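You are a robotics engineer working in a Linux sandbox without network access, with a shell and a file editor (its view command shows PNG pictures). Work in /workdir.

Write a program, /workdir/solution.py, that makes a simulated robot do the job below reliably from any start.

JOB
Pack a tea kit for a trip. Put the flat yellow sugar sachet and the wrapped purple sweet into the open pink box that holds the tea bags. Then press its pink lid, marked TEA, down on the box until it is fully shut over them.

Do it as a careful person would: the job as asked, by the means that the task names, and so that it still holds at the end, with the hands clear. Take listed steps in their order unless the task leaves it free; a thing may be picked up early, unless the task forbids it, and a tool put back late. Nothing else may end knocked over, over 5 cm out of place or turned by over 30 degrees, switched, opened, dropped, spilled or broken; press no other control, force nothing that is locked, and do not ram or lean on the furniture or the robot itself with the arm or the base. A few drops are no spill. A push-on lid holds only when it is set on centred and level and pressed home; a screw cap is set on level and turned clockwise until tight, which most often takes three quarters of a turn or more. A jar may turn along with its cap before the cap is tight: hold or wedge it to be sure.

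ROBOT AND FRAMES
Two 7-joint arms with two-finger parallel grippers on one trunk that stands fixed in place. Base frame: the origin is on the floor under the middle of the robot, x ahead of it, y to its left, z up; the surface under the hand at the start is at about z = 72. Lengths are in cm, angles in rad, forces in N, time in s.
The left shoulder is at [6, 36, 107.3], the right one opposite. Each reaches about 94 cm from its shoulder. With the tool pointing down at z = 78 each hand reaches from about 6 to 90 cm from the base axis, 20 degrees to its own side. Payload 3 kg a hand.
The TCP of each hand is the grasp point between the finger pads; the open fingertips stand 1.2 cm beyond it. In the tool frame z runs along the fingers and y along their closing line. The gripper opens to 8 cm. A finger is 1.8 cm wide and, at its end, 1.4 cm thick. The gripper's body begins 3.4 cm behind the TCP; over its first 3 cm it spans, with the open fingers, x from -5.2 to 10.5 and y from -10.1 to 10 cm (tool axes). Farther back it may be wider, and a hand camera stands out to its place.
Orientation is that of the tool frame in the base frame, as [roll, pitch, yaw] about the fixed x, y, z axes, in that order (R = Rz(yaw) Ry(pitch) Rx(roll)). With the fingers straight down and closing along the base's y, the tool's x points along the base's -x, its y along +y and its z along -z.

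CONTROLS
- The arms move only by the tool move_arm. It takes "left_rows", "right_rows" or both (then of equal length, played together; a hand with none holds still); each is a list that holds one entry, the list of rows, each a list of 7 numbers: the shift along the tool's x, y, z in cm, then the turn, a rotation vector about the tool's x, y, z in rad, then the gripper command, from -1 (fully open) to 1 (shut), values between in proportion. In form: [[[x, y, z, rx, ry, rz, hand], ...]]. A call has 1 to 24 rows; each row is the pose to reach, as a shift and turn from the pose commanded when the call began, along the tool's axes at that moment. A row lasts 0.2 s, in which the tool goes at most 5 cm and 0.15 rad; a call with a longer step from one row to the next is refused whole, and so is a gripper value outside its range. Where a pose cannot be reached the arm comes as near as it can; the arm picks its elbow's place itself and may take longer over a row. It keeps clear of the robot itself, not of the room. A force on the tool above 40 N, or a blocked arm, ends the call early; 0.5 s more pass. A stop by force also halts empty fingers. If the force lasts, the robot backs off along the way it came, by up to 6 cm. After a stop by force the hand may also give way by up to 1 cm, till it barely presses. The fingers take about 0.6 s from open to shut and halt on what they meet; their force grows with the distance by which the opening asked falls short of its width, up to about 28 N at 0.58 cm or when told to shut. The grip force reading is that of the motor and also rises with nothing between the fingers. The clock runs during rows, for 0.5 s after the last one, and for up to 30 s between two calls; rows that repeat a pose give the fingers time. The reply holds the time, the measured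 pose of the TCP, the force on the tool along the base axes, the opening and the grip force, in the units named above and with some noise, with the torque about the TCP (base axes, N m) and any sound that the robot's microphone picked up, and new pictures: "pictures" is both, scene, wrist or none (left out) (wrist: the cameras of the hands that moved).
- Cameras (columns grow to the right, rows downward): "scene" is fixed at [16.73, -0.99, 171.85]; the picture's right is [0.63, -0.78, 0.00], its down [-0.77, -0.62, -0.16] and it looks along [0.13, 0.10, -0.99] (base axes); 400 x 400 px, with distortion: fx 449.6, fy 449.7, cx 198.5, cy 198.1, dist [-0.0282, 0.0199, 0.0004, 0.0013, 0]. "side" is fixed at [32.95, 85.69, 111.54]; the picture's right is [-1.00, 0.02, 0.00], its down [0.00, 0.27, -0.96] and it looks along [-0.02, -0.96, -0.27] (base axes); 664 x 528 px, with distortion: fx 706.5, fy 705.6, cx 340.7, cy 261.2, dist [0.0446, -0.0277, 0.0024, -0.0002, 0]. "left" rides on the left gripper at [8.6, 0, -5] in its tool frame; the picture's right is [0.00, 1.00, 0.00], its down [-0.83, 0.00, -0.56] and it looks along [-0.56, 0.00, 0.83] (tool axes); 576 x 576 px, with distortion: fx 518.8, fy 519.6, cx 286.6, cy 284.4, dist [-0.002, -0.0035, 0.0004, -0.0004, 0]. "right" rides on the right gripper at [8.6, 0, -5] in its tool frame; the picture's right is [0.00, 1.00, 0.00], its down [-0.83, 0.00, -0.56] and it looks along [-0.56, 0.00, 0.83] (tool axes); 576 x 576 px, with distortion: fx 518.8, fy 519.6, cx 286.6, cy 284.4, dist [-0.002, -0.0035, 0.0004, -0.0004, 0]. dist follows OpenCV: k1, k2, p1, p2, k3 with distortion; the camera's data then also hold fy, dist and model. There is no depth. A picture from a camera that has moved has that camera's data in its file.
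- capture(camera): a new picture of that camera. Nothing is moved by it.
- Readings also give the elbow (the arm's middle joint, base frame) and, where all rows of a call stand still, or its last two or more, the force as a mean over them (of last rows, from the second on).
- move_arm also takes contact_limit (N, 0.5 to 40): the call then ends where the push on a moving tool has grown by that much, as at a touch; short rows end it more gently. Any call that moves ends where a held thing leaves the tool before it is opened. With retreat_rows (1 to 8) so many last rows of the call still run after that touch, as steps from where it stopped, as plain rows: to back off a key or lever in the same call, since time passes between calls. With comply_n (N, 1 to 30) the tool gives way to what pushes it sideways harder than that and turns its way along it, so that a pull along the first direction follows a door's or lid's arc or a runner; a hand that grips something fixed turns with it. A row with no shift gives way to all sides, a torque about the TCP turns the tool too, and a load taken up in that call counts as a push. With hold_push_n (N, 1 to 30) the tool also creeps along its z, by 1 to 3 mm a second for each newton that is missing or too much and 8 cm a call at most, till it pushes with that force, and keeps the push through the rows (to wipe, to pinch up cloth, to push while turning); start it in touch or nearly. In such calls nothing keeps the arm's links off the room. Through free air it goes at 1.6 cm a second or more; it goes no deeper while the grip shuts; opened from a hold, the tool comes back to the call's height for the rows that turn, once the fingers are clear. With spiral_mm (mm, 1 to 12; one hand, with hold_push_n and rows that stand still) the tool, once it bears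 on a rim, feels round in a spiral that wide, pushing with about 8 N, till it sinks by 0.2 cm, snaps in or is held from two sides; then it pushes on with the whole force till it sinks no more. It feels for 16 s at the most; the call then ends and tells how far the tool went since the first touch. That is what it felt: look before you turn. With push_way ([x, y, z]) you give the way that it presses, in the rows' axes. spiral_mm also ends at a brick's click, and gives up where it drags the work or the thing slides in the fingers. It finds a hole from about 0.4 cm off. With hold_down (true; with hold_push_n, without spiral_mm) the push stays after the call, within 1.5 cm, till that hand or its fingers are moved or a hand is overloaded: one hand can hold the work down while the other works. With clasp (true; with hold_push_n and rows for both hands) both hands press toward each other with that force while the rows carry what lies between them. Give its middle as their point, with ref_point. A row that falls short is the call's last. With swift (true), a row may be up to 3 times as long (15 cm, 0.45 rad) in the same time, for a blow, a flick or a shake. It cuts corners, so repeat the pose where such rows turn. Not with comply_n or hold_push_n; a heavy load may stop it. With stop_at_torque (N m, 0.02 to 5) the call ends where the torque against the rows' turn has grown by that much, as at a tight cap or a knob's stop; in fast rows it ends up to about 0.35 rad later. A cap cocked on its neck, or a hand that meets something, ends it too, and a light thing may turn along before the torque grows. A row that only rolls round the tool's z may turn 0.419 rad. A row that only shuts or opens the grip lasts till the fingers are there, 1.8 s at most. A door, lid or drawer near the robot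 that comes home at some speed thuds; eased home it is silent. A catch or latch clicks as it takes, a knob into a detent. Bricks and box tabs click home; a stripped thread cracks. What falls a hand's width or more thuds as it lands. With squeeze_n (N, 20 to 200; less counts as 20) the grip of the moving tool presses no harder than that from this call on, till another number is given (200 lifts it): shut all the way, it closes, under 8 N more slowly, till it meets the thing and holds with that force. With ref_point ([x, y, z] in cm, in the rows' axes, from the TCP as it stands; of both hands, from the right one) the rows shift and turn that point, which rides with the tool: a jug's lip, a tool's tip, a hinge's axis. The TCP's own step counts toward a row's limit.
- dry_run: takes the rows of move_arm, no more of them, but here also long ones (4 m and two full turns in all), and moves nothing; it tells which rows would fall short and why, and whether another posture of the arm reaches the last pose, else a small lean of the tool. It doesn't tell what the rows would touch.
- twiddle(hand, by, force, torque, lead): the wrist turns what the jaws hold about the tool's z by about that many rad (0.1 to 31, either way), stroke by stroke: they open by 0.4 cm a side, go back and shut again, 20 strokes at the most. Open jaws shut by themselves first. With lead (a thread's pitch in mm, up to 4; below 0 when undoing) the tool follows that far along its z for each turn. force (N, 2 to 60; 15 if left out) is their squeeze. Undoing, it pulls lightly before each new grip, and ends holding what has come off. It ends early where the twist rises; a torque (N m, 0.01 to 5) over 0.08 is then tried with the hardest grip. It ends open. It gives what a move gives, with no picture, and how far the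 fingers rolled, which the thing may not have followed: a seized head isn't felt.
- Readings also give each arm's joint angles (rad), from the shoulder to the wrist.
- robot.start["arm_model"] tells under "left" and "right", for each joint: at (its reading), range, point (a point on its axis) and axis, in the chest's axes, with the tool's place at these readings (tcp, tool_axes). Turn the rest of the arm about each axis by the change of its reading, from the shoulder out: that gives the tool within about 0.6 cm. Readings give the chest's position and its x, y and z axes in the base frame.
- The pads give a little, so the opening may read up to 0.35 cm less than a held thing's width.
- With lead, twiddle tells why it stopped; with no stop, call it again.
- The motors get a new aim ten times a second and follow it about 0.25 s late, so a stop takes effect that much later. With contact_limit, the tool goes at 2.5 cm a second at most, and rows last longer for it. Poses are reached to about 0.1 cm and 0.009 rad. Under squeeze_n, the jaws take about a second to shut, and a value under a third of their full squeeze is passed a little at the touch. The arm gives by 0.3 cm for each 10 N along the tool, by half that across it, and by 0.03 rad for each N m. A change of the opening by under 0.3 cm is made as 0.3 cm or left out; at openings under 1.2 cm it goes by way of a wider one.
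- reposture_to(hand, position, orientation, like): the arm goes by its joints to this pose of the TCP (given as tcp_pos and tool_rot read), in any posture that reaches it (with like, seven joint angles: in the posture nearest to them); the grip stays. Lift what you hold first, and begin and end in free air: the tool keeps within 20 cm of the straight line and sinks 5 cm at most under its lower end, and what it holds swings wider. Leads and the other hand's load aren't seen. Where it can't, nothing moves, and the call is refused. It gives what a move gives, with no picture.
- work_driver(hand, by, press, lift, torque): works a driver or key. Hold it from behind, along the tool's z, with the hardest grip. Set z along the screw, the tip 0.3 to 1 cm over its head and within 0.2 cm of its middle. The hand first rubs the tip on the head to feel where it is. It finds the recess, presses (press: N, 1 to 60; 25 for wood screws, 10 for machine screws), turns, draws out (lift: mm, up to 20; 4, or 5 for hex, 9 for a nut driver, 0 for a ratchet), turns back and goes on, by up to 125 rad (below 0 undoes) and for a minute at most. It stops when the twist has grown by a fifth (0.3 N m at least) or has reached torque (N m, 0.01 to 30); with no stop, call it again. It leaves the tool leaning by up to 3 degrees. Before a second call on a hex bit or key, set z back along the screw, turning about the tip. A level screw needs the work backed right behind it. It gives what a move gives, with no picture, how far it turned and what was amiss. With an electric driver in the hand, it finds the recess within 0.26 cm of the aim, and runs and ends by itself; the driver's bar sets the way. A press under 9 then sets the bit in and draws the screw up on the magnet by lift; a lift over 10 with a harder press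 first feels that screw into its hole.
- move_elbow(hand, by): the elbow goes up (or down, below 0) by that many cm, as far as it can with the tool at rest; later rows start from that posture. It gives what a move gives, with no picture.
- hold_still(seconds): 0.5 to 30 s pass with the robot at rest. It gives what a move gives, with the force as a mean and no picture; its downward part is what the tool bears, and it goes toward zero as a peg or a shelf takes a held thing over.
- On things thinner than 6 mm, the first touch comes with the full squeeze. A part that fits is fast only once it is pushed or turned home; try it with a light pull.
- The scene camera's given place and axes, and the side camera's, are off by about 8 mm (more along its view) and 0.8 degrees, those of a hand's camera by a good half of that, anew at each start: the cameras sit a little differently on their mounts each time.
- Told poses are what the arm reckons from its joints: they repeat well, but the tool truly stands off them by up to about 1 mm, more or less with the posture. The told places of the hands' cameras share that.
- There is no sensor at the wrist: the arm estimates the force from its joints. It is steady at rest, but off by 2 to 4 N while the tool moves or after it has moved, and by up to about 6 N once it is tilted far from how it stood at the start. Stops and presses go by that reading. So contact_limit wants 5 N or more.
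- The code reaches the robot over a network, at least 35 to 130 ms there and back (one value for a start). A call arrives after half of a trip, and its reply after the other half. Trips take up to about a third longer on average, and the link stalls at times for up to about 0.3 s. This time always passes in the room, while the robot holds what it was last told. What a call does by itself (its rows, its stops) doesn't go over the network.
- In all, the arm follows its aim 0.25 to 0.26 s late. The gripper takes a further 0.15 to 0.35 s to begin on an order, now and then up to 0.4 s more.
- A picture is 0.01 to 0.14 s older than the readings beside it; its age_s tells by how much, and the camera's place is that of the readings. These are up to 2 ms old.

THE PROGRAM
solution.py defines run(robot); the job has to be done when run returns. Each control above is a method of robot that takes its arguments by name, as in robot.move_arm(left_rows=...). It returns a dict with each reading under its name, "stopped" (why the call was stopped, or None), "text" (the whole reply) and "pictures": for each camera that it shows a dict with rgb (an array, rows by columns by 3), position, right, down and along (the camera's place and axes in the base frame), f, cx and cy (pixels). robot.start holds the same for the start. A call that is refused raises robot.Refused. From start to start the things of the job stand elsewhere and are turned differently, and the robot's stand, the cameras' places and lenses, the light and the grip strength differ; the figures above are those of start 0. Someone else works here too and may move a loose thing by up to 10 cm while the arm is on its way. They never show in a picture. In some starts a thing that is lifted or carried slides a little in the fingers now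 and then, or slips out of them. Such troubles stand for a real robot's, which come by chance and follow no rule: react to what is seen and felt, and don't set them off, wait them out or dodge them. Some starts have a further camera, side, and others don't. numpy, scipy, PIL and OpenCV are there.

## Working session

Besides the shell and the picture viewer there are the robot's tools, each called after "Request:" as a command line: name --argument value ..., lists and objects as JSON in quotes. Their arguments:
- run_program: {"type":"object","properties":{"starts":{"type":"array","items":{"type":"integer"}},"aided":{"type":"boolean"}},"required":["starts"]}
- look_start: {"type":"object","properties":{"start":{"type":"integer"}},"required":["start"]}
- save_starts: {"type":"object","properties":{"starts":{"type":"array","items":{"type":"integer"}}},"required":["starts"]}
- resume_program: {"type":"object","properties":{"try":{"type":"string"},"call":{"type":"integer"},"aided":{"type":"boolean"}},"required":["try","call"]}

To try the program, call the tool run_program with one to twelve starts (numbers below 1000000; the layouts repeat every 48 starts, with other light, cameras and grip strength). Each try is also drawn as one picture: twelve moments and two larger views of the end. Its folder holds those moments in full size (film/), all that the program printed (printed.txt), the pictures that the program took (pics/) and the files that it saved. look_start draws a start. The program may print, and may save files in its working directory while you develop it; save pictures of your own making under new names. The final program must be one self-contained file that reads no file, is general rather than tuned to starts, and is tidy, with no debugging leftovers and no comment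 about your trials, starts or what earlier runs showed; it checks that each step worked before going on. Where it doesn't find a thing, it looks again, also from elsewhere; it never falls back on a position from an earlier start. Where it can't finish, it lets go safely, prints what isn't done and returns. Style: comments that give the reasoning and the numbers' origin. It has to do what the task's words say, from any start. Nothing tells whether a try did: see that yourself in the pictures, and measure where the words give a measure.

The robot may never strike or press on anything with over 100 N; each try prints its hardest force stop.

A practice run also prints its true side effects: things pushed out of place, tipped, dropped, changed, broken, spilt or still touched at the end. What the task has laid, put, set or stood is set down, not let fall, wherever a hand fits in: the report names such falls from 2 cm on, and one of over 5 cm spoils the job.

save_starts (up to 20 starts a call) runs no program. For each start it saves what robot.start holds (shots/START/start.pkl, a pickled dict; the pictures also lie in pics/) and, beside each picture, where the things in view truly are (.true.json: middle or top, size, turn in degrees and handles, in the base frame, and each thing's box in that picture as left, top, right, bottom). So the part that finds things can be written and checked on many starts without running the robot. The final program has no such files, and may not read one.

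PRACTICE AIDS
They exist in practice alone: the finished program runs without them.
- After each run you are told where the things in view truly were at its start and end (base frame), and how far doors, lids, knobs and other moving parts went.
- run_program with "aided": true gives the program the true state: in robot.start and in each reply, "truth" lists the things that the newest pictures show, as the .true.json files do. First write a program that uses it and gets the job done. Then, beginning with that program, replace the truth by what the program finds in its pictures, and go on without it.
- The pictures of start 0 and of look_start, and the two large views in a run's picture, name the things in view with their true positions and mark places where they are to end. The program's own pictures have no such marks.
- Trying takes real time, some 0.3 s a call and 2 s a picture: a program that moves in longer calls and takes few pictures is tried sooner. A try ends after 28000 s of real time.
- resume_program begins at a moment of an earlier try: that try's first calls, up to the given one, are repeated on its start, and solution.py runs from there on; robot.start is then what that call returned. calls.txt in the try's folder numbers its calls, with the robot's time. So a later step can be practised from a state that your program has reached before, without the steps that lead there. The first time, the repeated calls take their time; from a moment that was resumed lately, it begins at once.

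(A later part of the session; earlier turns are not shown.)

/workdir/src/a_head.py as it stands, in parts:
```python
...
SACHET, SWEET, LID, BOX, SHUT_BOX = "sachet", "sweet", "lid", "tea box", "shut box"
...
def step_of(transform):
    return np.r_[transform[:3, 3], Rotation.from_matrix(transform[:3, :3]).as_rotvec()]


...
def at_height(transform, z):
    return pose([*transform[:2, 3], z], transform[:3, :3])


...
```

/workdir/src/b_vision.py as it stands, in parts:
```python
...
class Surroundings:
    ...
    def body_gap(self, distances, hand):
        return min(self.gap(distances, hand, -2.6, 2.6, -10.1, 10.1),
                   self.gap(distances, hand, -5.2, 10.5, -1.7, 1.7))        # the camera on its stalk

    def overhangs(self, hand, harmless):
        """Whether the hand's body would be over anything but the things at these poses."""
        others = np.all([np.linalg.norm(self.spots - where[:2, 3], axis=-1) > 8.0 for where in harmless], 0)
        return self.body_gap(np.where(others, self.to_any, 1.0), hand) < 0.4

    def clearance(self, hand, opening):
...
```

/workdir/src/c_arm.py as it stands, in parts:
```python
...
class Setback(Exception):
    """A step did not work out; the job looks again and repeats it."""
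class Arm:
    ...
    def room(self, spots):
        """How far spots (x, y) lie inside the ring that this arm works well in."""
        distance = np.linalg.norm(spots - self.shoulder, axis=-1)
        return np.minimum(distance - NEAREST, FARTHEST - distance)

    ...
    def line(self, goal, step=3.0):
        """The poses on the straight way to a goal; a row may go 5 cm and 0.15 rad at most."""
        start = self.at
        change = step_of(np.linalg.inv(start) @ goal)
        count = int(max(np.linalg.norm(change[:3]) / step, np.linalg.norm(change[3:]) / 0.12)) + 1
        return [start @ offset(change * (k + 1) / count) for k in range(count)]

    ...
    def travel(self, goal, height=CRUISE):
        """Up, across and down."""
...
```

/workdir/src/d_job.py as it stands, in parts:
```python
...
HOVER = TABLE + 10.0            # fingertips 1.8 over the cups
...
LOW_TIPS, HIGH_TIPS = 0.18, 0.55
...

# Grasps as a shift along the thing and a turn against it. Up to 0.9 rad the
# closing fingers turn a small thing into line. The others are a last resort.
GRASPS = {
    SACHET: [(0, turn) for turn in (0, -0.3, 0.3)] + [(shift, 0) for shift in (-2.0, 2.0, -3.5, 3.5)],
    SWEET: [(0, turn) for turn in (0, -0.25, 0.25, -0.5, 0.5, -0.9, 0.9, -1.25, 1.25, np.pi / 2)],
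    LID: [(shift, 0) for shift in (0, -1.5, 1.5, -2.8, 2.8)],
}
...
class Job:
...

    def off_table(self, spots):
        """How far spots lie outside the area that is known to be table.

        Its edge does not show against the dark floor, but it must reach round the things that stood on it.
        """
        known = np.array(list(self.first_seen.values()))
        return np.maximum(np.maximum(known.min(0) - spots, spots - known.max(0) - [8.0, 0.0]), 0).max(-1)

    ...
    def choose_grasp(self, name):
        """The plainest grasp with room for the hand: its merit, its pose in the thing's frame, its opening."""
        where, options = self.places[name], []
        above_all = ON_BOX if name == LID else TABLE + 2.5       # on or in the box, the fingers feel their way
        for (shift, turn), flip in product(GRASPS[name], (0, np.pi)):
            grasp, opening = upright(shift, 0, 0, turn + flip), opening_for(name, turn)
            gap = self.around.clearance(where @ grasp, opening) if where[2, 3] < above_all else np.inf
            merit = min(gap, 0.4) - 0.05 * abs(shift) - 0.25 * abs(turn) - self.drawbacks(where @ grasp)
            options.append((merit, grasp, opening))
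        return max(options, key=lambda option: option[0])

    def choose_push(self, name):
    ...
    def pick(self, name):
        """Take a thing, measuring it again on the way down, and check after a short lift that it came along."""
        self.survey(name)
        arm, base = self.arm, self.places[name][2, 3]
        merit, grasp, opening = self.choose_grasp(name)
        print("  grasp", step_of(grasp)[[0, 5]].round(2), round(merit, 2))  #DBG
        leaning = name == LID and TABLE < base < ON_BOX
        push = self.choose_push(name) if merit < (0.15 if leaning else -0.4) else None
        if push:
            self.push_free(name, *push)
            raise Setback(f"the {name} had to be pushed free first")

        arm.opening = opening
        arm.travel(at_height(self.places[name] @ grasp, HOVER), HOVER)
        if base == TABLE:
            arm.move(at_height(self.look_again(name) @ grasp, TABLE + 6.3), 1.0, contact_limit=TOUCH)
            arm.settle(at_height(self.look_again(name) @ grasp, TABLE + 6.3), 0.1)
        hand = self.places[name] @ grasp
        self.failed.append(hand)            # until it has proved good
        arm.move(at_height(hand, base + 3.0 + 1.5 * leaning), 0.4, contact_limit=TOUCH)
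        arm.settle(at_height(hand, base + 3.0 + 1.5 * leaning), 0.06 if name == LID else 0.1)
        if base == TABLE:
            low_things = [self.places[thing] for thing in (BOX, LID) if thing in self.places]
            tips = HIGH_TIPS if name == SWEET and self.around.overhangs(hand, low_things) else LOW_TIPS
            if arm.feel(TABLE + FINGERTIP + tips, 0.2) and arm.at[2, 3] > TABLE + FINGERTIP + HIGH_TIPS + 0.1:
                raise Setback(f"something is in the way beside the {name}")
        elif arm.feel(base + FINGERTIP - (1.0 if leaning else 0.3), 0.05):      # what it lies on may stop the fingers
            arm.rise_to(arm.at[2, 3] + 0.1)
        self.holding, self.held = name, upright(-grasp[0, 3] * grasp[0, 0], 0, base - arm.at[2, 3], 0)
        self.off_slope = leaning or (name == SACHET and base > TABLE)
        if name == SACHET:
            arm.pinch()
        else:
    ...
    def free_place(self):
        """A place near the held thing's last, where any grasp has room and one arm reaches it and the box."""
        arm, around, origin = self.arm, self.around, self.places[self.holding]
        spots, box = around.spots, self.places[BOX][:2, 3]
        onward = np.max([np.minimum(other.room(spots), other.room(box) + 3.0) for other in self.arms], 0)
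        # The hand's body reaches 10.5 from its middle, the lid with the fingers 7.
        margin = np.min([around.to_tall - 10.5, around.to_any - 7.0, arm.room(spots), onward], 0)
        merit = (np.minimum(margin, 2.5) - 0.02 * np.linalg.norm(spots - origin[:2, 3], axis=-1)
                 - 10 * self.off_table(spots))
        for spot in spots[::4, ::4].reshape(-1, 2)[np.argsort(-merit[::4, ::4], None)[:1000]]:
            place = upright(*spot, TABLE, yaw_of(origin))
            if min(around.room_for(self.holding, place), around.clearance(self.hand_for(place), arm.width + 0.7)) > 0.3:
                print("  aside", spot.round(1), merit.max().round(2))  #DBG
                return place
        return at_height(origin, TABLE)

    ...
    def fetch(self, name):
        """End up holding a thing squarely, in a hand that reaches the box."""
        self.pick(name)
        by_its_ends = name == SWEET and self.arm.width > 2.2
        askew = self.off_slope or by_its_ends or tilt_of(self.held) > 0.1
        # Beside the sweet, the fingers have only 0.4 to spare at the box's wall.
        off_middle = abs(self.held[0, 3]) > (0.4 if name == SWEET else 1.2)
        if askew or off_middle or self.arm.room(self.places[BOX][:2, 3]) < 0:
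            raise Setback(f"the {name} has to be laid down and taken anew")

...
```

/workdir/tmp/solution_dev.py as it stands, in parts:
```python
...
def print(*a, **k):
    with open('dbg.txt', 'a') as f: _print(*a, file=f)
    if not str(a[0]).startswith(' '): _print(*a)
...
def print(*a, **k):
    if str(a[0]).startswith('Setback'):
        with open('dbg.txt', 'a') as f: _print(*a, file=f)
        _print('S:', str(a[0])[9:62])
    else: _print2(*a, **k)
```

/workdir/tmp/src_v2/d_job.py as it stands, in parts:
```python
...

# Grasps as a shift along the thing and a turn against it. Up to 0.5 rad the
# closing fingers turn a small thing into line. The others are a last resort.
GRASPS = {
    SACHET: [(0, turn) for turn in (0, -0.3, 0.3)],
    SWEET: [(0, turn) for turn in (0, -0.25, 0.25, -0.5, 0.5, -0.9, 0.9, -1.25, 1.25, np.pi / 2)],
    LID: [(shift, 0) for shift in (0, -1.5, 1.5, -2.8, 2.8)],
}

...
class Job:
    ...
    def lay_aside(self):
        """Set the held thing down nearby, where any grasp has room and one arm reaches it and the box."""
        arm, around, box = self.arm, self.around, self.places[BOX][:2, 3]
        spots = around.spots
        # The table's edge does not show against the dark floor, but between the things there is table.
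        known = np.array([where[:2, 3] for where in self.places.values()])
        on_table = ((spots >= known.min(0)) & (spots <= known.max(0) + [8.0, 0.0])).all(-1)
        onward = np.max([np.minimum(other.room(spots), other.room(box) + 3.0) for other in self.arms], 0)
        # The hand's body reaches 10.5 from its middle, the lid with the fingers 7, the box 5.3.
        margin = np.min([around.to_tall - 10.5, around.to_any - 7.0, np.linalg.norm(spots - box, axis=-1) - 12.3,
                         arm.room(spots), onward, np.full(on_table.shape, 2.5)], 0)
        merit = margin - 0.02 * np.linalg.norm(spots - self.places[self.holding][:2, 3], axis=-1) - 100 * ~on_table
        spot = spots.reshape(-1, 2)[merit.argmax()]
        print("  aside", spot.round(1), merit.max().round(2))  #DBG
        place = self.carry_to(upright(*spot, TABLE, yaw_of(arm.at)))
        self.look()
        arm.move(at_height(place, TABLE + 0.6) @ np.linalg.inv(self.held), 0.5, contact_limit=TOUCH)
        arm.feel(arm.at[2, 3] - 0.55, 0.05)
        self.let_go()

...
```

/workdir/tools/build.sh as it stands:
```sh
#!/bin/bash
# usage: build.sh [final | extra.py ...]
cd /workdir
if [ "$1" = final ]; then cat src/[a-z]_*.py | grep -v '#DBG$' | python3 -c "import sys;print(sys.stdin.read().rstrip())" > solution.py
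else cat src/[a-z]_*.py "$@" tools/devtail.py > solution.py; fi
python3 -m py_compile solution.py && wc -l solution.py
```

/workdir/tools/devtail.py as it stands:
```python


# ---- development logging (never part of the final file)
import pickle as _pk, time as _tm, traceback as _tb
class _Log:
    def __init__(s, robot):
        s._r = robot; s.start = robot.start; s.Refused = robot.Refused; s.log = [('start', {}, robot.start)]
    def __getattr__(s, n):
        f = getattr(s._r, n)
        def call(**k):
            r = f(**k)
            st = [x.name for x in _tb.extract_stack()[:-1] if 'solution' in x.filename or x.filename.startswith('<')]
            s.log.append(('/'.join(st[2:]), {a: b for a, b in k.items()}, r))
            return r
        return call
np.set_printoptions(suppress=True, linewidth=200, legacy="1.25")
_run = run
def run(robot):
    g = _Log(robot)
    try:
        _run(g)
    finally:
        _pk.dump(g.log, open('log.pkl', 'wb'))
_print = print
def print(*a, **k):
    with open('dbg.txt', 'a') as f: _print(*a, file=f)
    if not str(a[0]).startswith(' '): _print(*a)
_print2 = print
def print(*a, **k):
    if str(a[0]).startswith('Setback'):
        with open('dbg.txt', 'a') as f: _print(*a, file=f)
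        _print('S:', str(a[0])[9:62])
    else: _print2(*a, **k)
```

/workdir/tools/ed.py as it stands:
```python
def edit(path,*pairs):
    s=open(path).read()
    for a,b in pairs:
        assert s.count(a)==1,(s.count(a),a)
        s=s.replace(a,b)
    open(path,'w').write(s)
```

```bash
cd /workdir; tools/build.sh /dev/null; for s in 0 1 2 3 4 5; do grep '^ X' runs/044_start$s/dbg.txt | sed "s/^ X/$s/"; done | awk '{t=$2; if(t<0)t=-t; print t, $0}' | sort -k1,1n -k4,4n -s | cut -d' ' -f2- | cut -c1-110
```

```text
1293 solution.py
0 fail -1.57 0.55 the left arm does not reach its goal
0 fail -1.57 0.18 the left arm does not reach its goal
1 fail -1.57 0.55 the left arm was stopped: stopped in row 1 (left h
3 fail -0.95 0.18 the sweet is nowhere to be seen
0 fail -0.8 0.55 the left arm does not reach its goal
4 fail -0.5 0.55 the left arm was stopped: stopped in row 7 (left h
0 fail 0.65 0.18 the left arm does not reach its goal
0 fail 0.65 0.55 the left arm does not reach its goal
2 fail 0.8 0.18 the left arm was stopped: stopped in row 7 (left h
2 fail 0.95 0.18 the left arm was stopped: stopped in row 5 (left h
0 fail 1.1 0.18 the left arm does not reach its goal
1 fail 1.1 0.55 the left arm was stopped: stopped in row 1 (left h
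4 fail 1.25 0.55 the left arm was stopped: stopped in row 3 (left h
5 fail 1.25 0.55 the left arm was stopped: stopped in row 2 (left h
1 fail 1.4 0.55 the left arm was stopped: stopped in row 2 (left h
4 fail 1.4 0.55 the left arm was stopped: stopped in row 4 (left h
0 0.50 0.18 | 0.1,0.1,0.5,-0.52 | w1.55 -0.1,0.0,-1.0,-0.02 t0 | w1.55 -0.1,0.0,-1.1,-0.02 t0
1 -0.50 0.18 | 0.0,-0.1,0.5,0.51 | w1.54 -0.4,-0.0,-0.7,-0.00 t0 | w1.54 -0.5,-0.0,-0.7,-0.00 t0
2 -0.50 0.18 | 0.0,0.0,0.5,0.52 | w1.53 -0.1,-0.0,-0.7,-0.02 t2 | w1.53 -0.2,-0.0,-0.7,-0.02 t2
4 -0.50 0.18 | 0.0,-0.1,0.5,0.51 | w1.54 0.2,-0.0,-0.8,0.01 t2 | w1.54 0.2,-0.1,-0.8,0.01 t2
5 -0.50 0.18 | 0.0,-0.1,0.5,0.51 | w1.54 -0.5,-0.0,-0.8,0.02 t3 | w1.54 -0.5,0.0,-0.8,0.00 t3
1 -0.50 0.55 | 0.0,-0.1,0.5,0.51 | w1.52 0.1,-0.0,-1.2,-0.00 t0 | w1.52 0.1,0.0,-1.2,-0.00 t0
2 -0.50 0.55 | 0.1,-0.0,0.5,0.51 | w1.50 0.2,0.0,-1.3,-0.01 t1 | w1.50 0.2,0.0,-1.3,-0.01 t1
4 -0.50 0.55 | 0.0,-0.1,0.5,0.53 | w1.50 0.2,0.0,-1.1,-0.00 t0 | w1.50 0.2,-0.0,-1.1,-0.00 t0
5 0.50 0.55 | 0.0,-0.0,0.5,-0.51 | w1.51 0.4,-0.0,-1.2,0.01 t1 | w1.51 0.5,0.0,-1.2,0.01 t1
1 -0.65 0.18 | - | w1.54 0.3,0.0,-0.8,-0.01 t180 | w1.54 0.4,0.0,-0.8,-0.01 t180
2 0.65 0.18 | 0.0,0.1,0.5,-0.65 | w1.53 0.5,-0.0,-0.8,-0.00 t1 | w1.53 0.4,0.0,-0.8,-0.00 t1
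3 -0.65 0.18 | 0.2,-0.0,0.5,0.66 | w1.77 1.6,-0.2,-0.8,-0.11 t2 | w1.77 1.6,-0.2,-0.8,-0.11 t2
4 0.65 0.18 | 0.0,0.1,0.5,-0.66 | w1.84 -1.5,0.1,-0.8,-0.03 t1 | w1.84 -1.5,0.0,-0.9,-0.03 t1
5 -0.65 0.18 | -0.0,0.0,0.5,0.66 | w1.84 -1.2,-0.1,-0.7,0.03 t0 | w1.84 -1.1,-0.1,-0.8,0.03 t0
1 -0.65 0.55 | 0.0,-0.1,0.5,0.65 | w1.54 -1.1,-0.1,-1.0,0.01 t16 | w1.54 -1.0,-0.0,-1.0,0.01 t16
2 0.65 0.55 | 0.0,0.1,0.5,-0.66 | w1.50 -0.1,-0.0,-1.2,-0.00 t1 | w1.50 -0.1,-0.0,-1.2,-0.00 t1
4 -0.65 0.55 | 0.0,-0.0,0.5,0.70 | w1.52 -0.4,-0.0,-1.2,0.01 t2 | w1.52 -0.5,-0.0,-1.2,0.01 t2
5 -0.65 0.55 | 0.0,-0.0,0.5,0.66 | w1.51 0.5,0.0,-1.2,-0.00 t0 | w1.51 0.5,0.0,-1.3,-0.00 t0
0 -0.80 0.18 | 0.1,0.0,0.5,0.81 | w3.74 0.0,0.1,-0.8,0.77 t3 | w3.74 0.0,0.0,-0.8,0.77 t3
1 -0.80 0.18 | -0.0,-0.0,0.5,0.82 | w3.83 -0.1,-0.1,-0.7,0.80 t179 | w3.83 -0.1,-0.0,-0.7,0.80 t179
2 0.80 0.18 | 0.0,0.1,0.5,-0.81 | w3.84 0.1,0.0,-0.8,-0.82 t0 | w3.84 0.1,0.0,-0.8,-0.82 t0
3 -0.80 0.18 | 0.1,-0.1,0.5,0.82 | w3.84 0.3,-0.1,-0.8,0.81 t1 | w3.84 0.2,-0.0,-0.8,0.81 t1
4 0.80 0.18 | 0.1,-0.0,0.5,-0.82 | w3.84 0.1,0.0,-0.9,-0.80 t1 | w3.84 0.1,-0.0,-0.9,-0.80 t1
5 -0.80 0.18 | -0.0,0.0,0.5,0.81 | w3.83 0.1,0.0,-0.8,0.79 t0 | w3.83 0.1,0.0,-0.8,0.79 t0
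1 0.80 0.55 | - | w2.38 -0.1,0.0,-1.4,-0.71 t180 | w2.38 -0.2,-0.0,-1.3,-0.71 t180
2 0.80 0.55 | 0.0,0.1,0.5,-0.81 | w1.53 -0.5,-0.0,-1.2,0.00 t0 | w1.53 -0.5,-0.0,-1.2,0.00 t1
3 -0.80 0.55 | 0.1,-0.1,0.5,0.83 | w1.52 0.6,-0.0,-1.2,-0.01 t2 | w1.52 0.5,-0.1,-1.3,-0.01 t2
4 0.80 0.55 | 0.0,0.1,0.5,-0.81 | w1.52 -1.8,0.1,-1.0,-0.05 t21 | w1.50 -1.8,-0.0,-1.0,-0.05 t21
5 0.80 0.55 | 0.1,0.1,0.5,-0.82 | w1.84 -1.7,0.2,-1.2,-0.16 t2 | w1.84 -1.6,0.4,-1.1,-0.16 t2
0 -0.95 0.18 | -0.0,-0.0,0.5,0.97 | w3.92 -0.0,-0.1,-0.8,0.96 t1 | w3.92 -0.1,0.0,-0.8,0.96 t1
1 0.95 0.18 | -0.0,-0.1,0.5,-0.96 | w3.94 -0.1,-0.0,-0.9,-0.95 t180 | w3.94 -0.1,-0.0,-0.9,-0.95 t180
4 0.95 0.18 | 0.1,0.0,0.5,-0.97 | w3.93 0.1,-0.0,-0.7,-0.97 t0 | w3.93 0.1,0.0,-0.8,-0.97 t0
5 -0.95 0.18 | 0.1,-0.0,0.5,0.94 | w3.94 0.1,-0.0,-0.8,0.94 t1 | w3.94 0.1,-0.0,-0.8,0.94 t1
0 0.95 0.55 | 0.1,0.0,0.5,-0.98 | w3.96 0.1,-0.0,-1.1,-0.98 t0 | w3.96 0.1,0.0,-1.1,-0.98 t0
1 0.95 0.55 | -0.0,-0.1,0.5,-0.96 | w2.42 0.1,-0.0,-1.4,-0.91 t180 | w2.42 0.1,-0.0,-1.4,-0.91 t180
2 -0.95 0.55 | 0.0,-0.0,0.5,0.99 | w3.94 0.0,-0.0,-1.1,0.97 t0 | w3.94 0.0,-0.0,-1.1,0.97 t0
4 0.95 0.55 | 0.1,0.1,0.5,-0.96 | w1.54 -1.1,0.0,-1.0,-0.02 t18 | w1.54 -0.9,-0.0,-0.9,-0.02 t18
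5 -0.95 0.55 | 0.0,-0.0,0.5,0.95 | w3.94 -0.0,0.1,-1.1,0.95 t1 | w3.94 -0.0,-0.0,-1.2,0.95 t1
1 -1.10 0.18 | 0.0,-0.0,0.5,1.11 | w3.96 0.0,-0.0,-0.8,1.11 t1 | w3.96 0.1,-0.0,-0.9,1.11 t1
2 1.10 0.18 | 0.1,0.1,0.5,-1.12 | w3.94 0.0,0.0,-0.8,-1.11 t0 | w3.94 -0.0,0.1,-0.8,-1.11 t0
4 1.10 0.18 | 0.0,0.0,0.5,-1.11 | w3.95 0.0,0.0,-0.8,-1.11 t1 | w3.95 0.0,0.0,-0.8,-1.11 t1
5 1.10 0.18 | 0.1,0.0,0.5,-1.13 | w3.96 0.1,0.0,-0.8,-1.14 t1 | w3.96 0.1,0.0,-0.8,-1.14 t1
0 1.10 0.55 | 0.1,0.0,0.5,-1.12 | w3.96 0.1,0.0,-1.1,-1.12 t1 | w3.96 0.1,0.1,-1.1,-1.12 t1
1 1.10 0.55 | - | w2.35 0.1,-0.0,-1.4,-1.12 t180 | w2.35 0.0,0.0,-1.4,-1.12 t180
2 1.10 0.55 | 0.1,0.0,0.5,-1.11 | w3.50 -0.4,0.0,-1.2,1.56 t1 | w3.50 -0.4,0.0,-1.2,1.56 t1
4 1.10 0.55 | 0.1,0.0,0.5,-1.14 | w2.74 -0.8,0.4,-1.3,-1.56 t8 | w2.74 -0.7,0.3,-1.3,-1.56 t8
5 1.10 0.55 | 0.1,-0.0,0.5,-1.12 | w3.96 0.1,0.0,-1.1,-1.12 t1 | w3.96 0.1,0.0,-1.1,-1.12 t1
0 -1.25 0.18 | -0.0,0.0,0.5,1.26 | w3.89 -0.0,-0.0,-0.8,1.27 t1 | w3.89 -0.0,-0.0,-0.8,1.27 t1
1 1.25 0.18 | 0.0,-0.0,0.5,-1.26 | w3.87 0.1,-0.0,-0.8,-1.27 t180 | w3.87 0.1,0.0,-0.9,-1.27 t180
2 1.25 0.18 | 0.1,0.0,0.5,-1.26 | w3.88 0.0,-0.0,-0.8,-1.26 t1 | w3.88 0.1,0.0,-0.9,-1.26 t1
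4 1.25 0.18 | 0.1,0.1,0.5,-1.26 | w3.88 0.1,-0.1,-0.8,-1.26 t0 | w3.88 0.0,-0.1,-0.9,-1.26 t0
5 -1.25 0.18 | 0.0,-0.0,0.5,1.25 | w3.89 0.0,-0.0,-0.8,1.26 t0 | w3.89 0.0,-0.0,-0.8,1.26 t0
0 1.25 0.55 | 0.1,0.0,0.5,-1.28 | w3.51 -0.4,0.0,-1.1,1.57 t0 | w3.51 -0.4,0.1,-1.2,1.57 t0
1 -1.25 0.55 | -0.1,-0.0,0.5,1.25 | w3.06 -0.1,0.2,-1.0,1.32 t163 | w3.04 -0.1,0.3,-1.0,1.32 t163
2 -1.25 0.55 | -0.0,0.0,0.5,1.27 | w3.50 -0.1,0.0,-1.1,-1.56 t2 | w3.50 -0.1,0.0,-1.2,-1.56 t2
3 -1.25 0.55 | 0.1,0.0,0.5,1.26 | w0.03 -2.6,1.1,-1.3,-1.07 t0 | w0.03 -2.6,1.1,-3.2,-1.07 t0
0 -1.40 0.18 | 0.1,0.0,0.5,1.40 | w3.51 0.2,0.0,-0.7,1.54 t0 | w3.51 0.2,-0.0,-0.7,1.54 t0
1 -1.40 0.18 | 0.0,-0.0,0.5,1.41 | w3.72 0.1,-0.1,-0.7,1.41 t179 | w3.72 0.1,0.0,-0.7,1.41 t179
2 -1.40 0.18 | 0.1,-0.0,0.5,1.41 | w3.71 0.1,0.0,-0.7,1.41 t1 | w3.71 0.1,0.0,-0.7,1.43 t1
3 1.40 0.18 | 0.1,0.1,0.5,-1.41 | w3.69 0.2,0.1,-0.8,-1.42 t0 | w3.69 0.1,0.0,-0.9,-1.42 t0
4 1.40 0.18 | 0.0,0.0,0.5,-1.42 | w3.53 0.1,0.0,-0.8,-1.54 t0 | w3.51 0.1,0.0,-0.9,-1.54 t0
5 -1.40 0.18 | 0.1,-0.0,0.5,1.39 | w3.52 0.3,-0.0,-0.8,1.55 t2 | w3.52 0.2,-0.0,-0.8,1.55 t2
0 1.40 0.55 | 0.1,-0.0,0.5,-1.42 | w3.51 0.1,0.0,-1.1,1.56 t1 | w3.51 0.1,0.0,-1.3,1.56 t1
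2 -1.40 0.55 | 0.1,0.1,0.5,1.41 | w3.50 -0.3,0.0,-1.2,1.56 t0 | w3.50 -0.3,0.0,-1.1,1.56 t0
5 -1.40 0.55 | 0.1,-0.0,0.5,1.38 | w2.66 -0.1,-0.3,-1.0,-1.57 t27 | w2.66 -0.1,-0.3,-0.9,-1.57 t27
1 1.57 0.18 | - | w3.52 0.1,-0.1,-0.8,1.56 t179 | w3.52 0.1,-0.1,-0.8,1.56 t179
2 1.57 0.18 | 0.1,-0.0,0.5,-1.56 | w3.50 0.1,0.0,-0.7,1.57 t0 | w3.50 0.0,-0.0,-0.8,1.57 t0
4 -1.57 0.18 | -0.0,-0.0,0.5,1.57 | w3.51 -0.0,0.0,-0.8,-1.57 t0 | w3.51 -0.0,0.0,-0.9,-1.57 t0
5 1.57 0.18 | 0.0,0.0,0.5,1.52 | w3.52 -0.0,-0.0,-0.9,1.56 t1 | w3.52 0.0,0.0,-0.8,1.56 t1
1 -1.57 0.55 | 0.0,0.0,0.5,1.56 | w2.75 -0.0,0.3,-1.0,-1.56 t19 | w2.75 0.0,0.3,-1.0,-1.56 t19
2 -1.57 0.55 | 0.0,0.0,0.5,-1.56 | w3.50 0.1,-0.0,-1.2,1.56 t0 | w3.50 0.1,-0.0,-1.2,1.56 t1
3 -1.57 0.55 | 0.1,0.1,0.5,1.56 | w3.50 0.1,0.1,-1.2,1.56 t0 | w3.50 0.1,0.0,-1.2,1.56 t1
4 1.57 0.55 | 0.0,0.1,0.5,-1.57 | w3.51 0.1,0.0,-1.1,-1.56 t0 | w3.51 0.1,-0.0,-1.1,-1.56 t0
5 1.57 0.55 | 0.0,-0.1,0.5,1.53 | w3.51 0.1,0.0,-1.2,-1.56 t0 | w3.51 0.1,-0.0,-1.2,-1.56 t0
```

```bash
cd /workdir; tail -n 32 runs/044_start3/dbg.txt | cut -c1-150; python3 - <<'E'
import pickle
for s in (1,2,4,5):
    L=pickle.load(open(f'/workdir/runs/044_start{s}/log.pkl','rb'))
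    for n,(w,k,r) in enumerate(L):
        if r.get('stopped') and 'feel' not in w: print(s,n,w,r['stopped'][:120])
E
```

```text
  again sweet [0.036 0.06  0.032]
 X 1.40 0.18 | 0.1,0.1,0.5,-1.41 | w3.69 0.2,0.1,-0.8,-1.42 t0 | w3.69 0.1,0.0,-0.9,-1.42 t0
  again sweet [ 0.021 -0.051 -0.005]
  again sweet [-0.026 -0.1    0.02 ]
 X -1.57 0.55 | 0.1,0.1,0.5,1.56 | w3.50 0.1,0.1,-1.2,1.56 t0 | w3.50 0.1,0.0,-1.2,1.56 t1
  again sweet [0.021 0.018 0.012]
  again sweet [-0.011 -0.01  -0.001]
 X -1.25 0.55 | 0.1,0.0,0.5,1.26 | w0.03 -2.6,1.1,-1.3,-1.07 t0 | w0.03 -2.6,1.1,-3.2,-1.07 t0
  look sweet left [30.57  1.2 ] (array([28.8 , -1.13, 72.  ]), 12.5)
  again sweet [-0.028 -0.035 -0.004]
  again sweet [ 0.016 -0.042 -0.006]
 X -0.80 0.18 | 0.1,-0.1,0.5,0.82 | w3.84 0.3,-0.1,-0.8,0.81 t1 | w3.84 0.2,-0.0,-0.8,0.81 t1
  again sweet [ 0.009  0.002 -0.001]
  again sweet [-0.007 -0.032 -0.013]
 X -0.80 0.55 | 0.1,-0.1,0.5,0.83 | w1.52 0.6,-0.0,-1.2,-0.01 t2 | w1.52 0.5,-0.1,-1.3,-0.01 t2
  again sweet [ 0.009  0.014 -0.005]
  again sweet [ 0.027 -0.098  0.03 ]
 X -0.65 0.18 | 0.2,-0.0,0.5,0.66 | w1.77 1.6,-0.2,-0.8,-0.11 t2 | w1.77 1.6,-0.2,-0.8,-0.11 t2
  look sweet left [29.9  2.8] None
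  look sweet left [37.09 12.27] None
  look sweet left [47.09 12.38] None
  look sweet left [ 68.95 -34.3 ] None
  look sweet left [90.94  0.84] None
 X fail -0.95 0.18 the sweet is nowhere to be seen
  look sweet left [29.9  2.8] (array([ 23.39, -23.83,  72.  ]), -157.7)
  look sweet left [ 23.39 -23.83] None
  look sweet left [37.09 12.27] None
  look sweet left [47.09 12.38] None
  look sweet left [ 68.82 -33.73] None
  look sweet left [90.33  1.35] None
  look sweet left [91.49  5.05] (array([98.17, -2.34, 72.  ]), 76.5)
  look sweet left [98.17 -2.34] None
1 122 run/run/rise_to/move/follow stopped in row 2 (left hand): the held thing left the tool; the commanded pose is now the measured one
1 160 run/run/move/follow stopped in row 1 (left hand): the held thing left the tool; the commanded pose is now the measured one
1 234 run/run/move/follow stopped in row 1 (left hand): the held thing left the tool; the commanded pose is now the measured one
2 101 run/run/rise_to/move/follow stopped in row 5 (left hand): the held thing left the tool; the commanded pose is now the measured one
2 122 run/run/move/follow stopped in row 7 (left hand): the held thing left the tool; the commanded pose is now the measured one
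4 154 run/run/rise_to/move/follow stopped in row 3 (left hand): the held thing left the tool; the commanded pose is now the measured one
4 245 run/run/rise_to/move/follow stopped in row 4 (left hand): the held thing left the tool; the commanded pose is now the measured one
4 266 run/run/move/follow stopped in row 7 (left hand): the force on the tool changed by as much as was asked; the commanded pose now lies on the 
5 208 run/run/rise_to/move/follow stopped in row 2 (left hand): the held thing left the tool; the commanded pose is now the measured one
```

```bash
cd /workdir; python3 - <<'E'
import pickle
L=pickle.load(open(f'/workdir/runs/044_start3/log.pkl','rb'))
idx=[n for n,(w,k,r) in enumerate(L) if abs(r.get('left_grip_width',0)-1.77)<0.02]
print(idx)
for n in range(idx[0]-2,idx[0]+22):
    w,k,r=L[n]
    t=[t for t in r.get('truth',[]) if t['name']=='wrapped sweet']
    print(n,w[8:],r.get('left_tcp_pos'),r.get('left_grip_width'),r.get('left_gripper_force'),(r.get('stopped') or '')[:50],[(x['centre'],x['tilt']) for x in t] if r.get('pictures') else '')
E
```

```text
[153, 154, 155, 156, 157, 158]
151 move/follow [30.15, 1.42, 75.0] 4.53 0.1  
152 feel/follow [30.18, 1.42, 73.35] 4.53 0.1  
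153 grip/follow [30.18, 1.41, 73.35] 1.77 18.8  
154 look/move/follow [30.18, 1.41, 73.35] 1.77 18.6  [([29.9, 3.0, 72.6], 2)]
155 rise_to/move/follow [30.16, 1.43, 75.38] 1.77 18.8  
156 look/move/follow [30.17, 1.42, 75.37] 1.77 18.3  [([29.9, 3.0, 74.6], 2)]
157 move/follow [30.55, 1.24, 75.42] 1.77 18.8  
158 move/follow [30.52, 1.28, 73.4] 1.77 18.8  
159 let_go/grip/follow [30.52, 1.29, 73.4] 2.48 0.1  
160 let_go/rise_to/move/follow [30.51, 1.29, 78.98] 2.48 0.1  
161 rise_to/move/follow [30.53, 1.3, 81.94] 2.48 0.0  
162 look/move/follow [30.53, 1.31, 81.99] 2.48 0.0  [([29.9, 2.8, 81.0], 12)]
163 travel/follow [29.92, 2.81, 81.99] 4.87 0.1  
164 look/look/move/follow [29.93, 2.81, 81.99] 4.87 0.0  [([30.0, 4.9, 81.0], 12)]
165 find/fly/rise_to/move/follow [29.9, 2.81, 95.0] 4.87 0.2  
166 find/fly [29.04, 7.75, 95.02] 4.87 0.0  
167 find/look/look/move/follow [29.05, 7.74, 95.01] 4.87 0.0  [([27.4, 9.0, 94.0], 12)]
168 find/guesses/use/park/fly/rise_to/move/follow [29.02, 7.76, 102.0] 4.87 0.0  
169 find/guesses/use/park/fly [40.67, 59.76, 102.0] 4.87 0.0  
170 find/guesses None None None  [([40.1, 57.7, 101.0], 12)]
171 find/fly [37.05, 17.26, 95.01] 4.87 0.1  
172 find/look/look/move/follow [37.03, 17.29, 94.99] 4.87 0.1  [([35.6, 18.8, 94.0], 12)]
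173 find/fly [47.08, 17.41, 94.98] 4.87 0.1  
174 find/look/look/move/follow [47.04, 17.42, 95.01] 4.87 0.0  [([45.6, 18.9, 94.0], 12)]
```

```bash
cd /workdir; cp -r src tmp/src_v7; python3 - <<'E'
import sys
sys.path.insert(0,'tools'); from ed import edit
edit('src/d_job.py',
('''# Grasps as a shift along the thing and a turn against it. Up to 0.9 rad the
# closing fingers turn a small thing into line. The others are a last resort.
GRASPS = {
    SACHET: [(0, turn) for turn in (0, -0.3, 0.3)] + [(shift, 0) for shift in (-2.0, 2.0, -3.5, 3.5)],
    SWEET: [(0, turn) for turn in (0, -0.25, 0.25, -0.5, 0.5, -0.9, 0.9, -1.25, 1.25, np.pi / 2)],
''','''# Grasps as a shift along the thing and a turn against it. Up to 0.5 rad the
# closing fingers turn a small thing into line. From 0.85 on, both ends of the
# sweet meet the pads and it is held by them; in between it would be squeezed out.
GRASPS = {
    SACHET: [(0, turn) for turn in (0, -0.3, 0.3)] + [(shift, 0) for shift in (-2.0, 2.0, -3.5, 3.5)],
    SWEET: [(0, turn) for turn in (0, -0.25, 0.25, -0.5, 0.5, -0.85, 0.85, -1.1, 1.1, -1.35, 1.35, np.pi / 2)],
'''),
('''    def off_table(self, spots):''','''    def reaches_box(self, arm):
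        """Should neither arm have the box within its ring, the one that comes nearer has to do."""
        rooms = {other: other.room(self.places[BOX][:2, 3]) for other in self.arms}
        return rooms[arm] >= min(max(rooms.values()), 0.0)

    def off_table(self, spots):'''),
('''        """The plainest grasp with room for the hand: its merit, its pose in the thing's frame, its opening."""
        where, options = self.places[name], []
''','''        """The plainest grasp with room for the hand: its merit, pose in the thing's frame, opening and tip height."""
        where, options = self.places[name], []
        low_things = [self.places[thing] for thing in (BOX, LID) if thing in self.places]
'''),
('''            options.append((merit, grasp, opening))
        return max(options, key=lambda option: option[0])
''','''            tips = LOW_TIPS
            if name == SWEET and self.around.overhangs(where @ grasp, low_things):
                # High fingertips hold the sweet's body, but ride over the thin ends of its wrapper.
                merit, tips = (merit, HIGH_TIPS) if abs(turn) <= 0.5 else (merit - 0.5, LOW_TIPS)
            options.append((merit, grasp, opening, tips))
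        print("  options", *[(round(step_of(o[1])[5], 2), round(o[0], 2), o[3]) for o in sorted(options, key=lambda o: -o[0])[:5]])  #DBG
        return max(options, key=lambda option: option[0])
'''),
('''        merit, grasp, opening = self.choose_grasp(name)
''','''        merit, grasp, opening, tips = self.choose_grasp(name)
'''),
('''        arm.opening = opening
        arm.travel(at_height(self.places[name] @ grasp, HOVER), HOVER)
''','''        self.failed.append(self.places[name] @ grasp)       # until it has proved good
        arm.opening = opening
        arm.travel(at_height(self.places[name] @ grasp, HOVER), HOVER)
'''),
('''        self.failed.append(hand)            # until it has proved good
''',''),
('''            low_things = [self.places[thing] for thing in (BOX, LID) if thing in self.places]
            tips = HIGH_TIPS if name == SWEET and self.around.overhangs(hand, low_things) else LOW_TIPS
''',''),
('''        spots, box = around.spots, self.places[BOX][:2, 3]
        onward = np.max([np.minimum(other.room(spots), other.room(box) + 3.0) for other in self.arms], 0)
''','''        spots = around.spots
        onward = np.max([other.room(spots) for other in self.arms if self.reaches_box(other)], 0)
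'''),
('''self.arm.room(self.places[BOX][:2, 3]) < 0:
            raise Setback(f"the {name} has to be laid''','''not self.reaches_box(self.arm):
            raise Setback(f"the {name} has to be laid'''),
)
edit('src/b_vision.py',
('''        """Whether the hand's body would be over anything but the things at these poses."""
        others = np.all([np.linalg.norm(self.spots - where[:2, 3], axis=-1) > 8.0 for where in harmless], 0)
        return self.body_gap(np.where(others, self.to_any, 1.0), hand) < 0.4
''','''        """Whether the hand's body would be over anything low but the things at these poses."""
        others = np.all([np.linalg.norm(self.spots - where[:2, 3], axis=-1) > 8.0 for where in harmless], 0)
        return self.body_gap(np.where(others & (self.to_tall > 1.5), self.to_any, 1.0), hand) < 0.4
'''))
E
tools/build.sh /dev/null; grep -l "grasp \[.*\(0\.9\|1\.25\|1\.57\|2\.24\|1\.89\|0\.5 \|2\.64\)" runs/0[234]*/dbg.txt | sed 's/runs\///; s/\/dbg.txt//' | awk -F_start '{print $2%48}' | sort -n | uniq -c | tr '\n' ';'
```

```text
1303 solution.py
      4 8;      1 10;      2 11;      7 18;      1 35;
```

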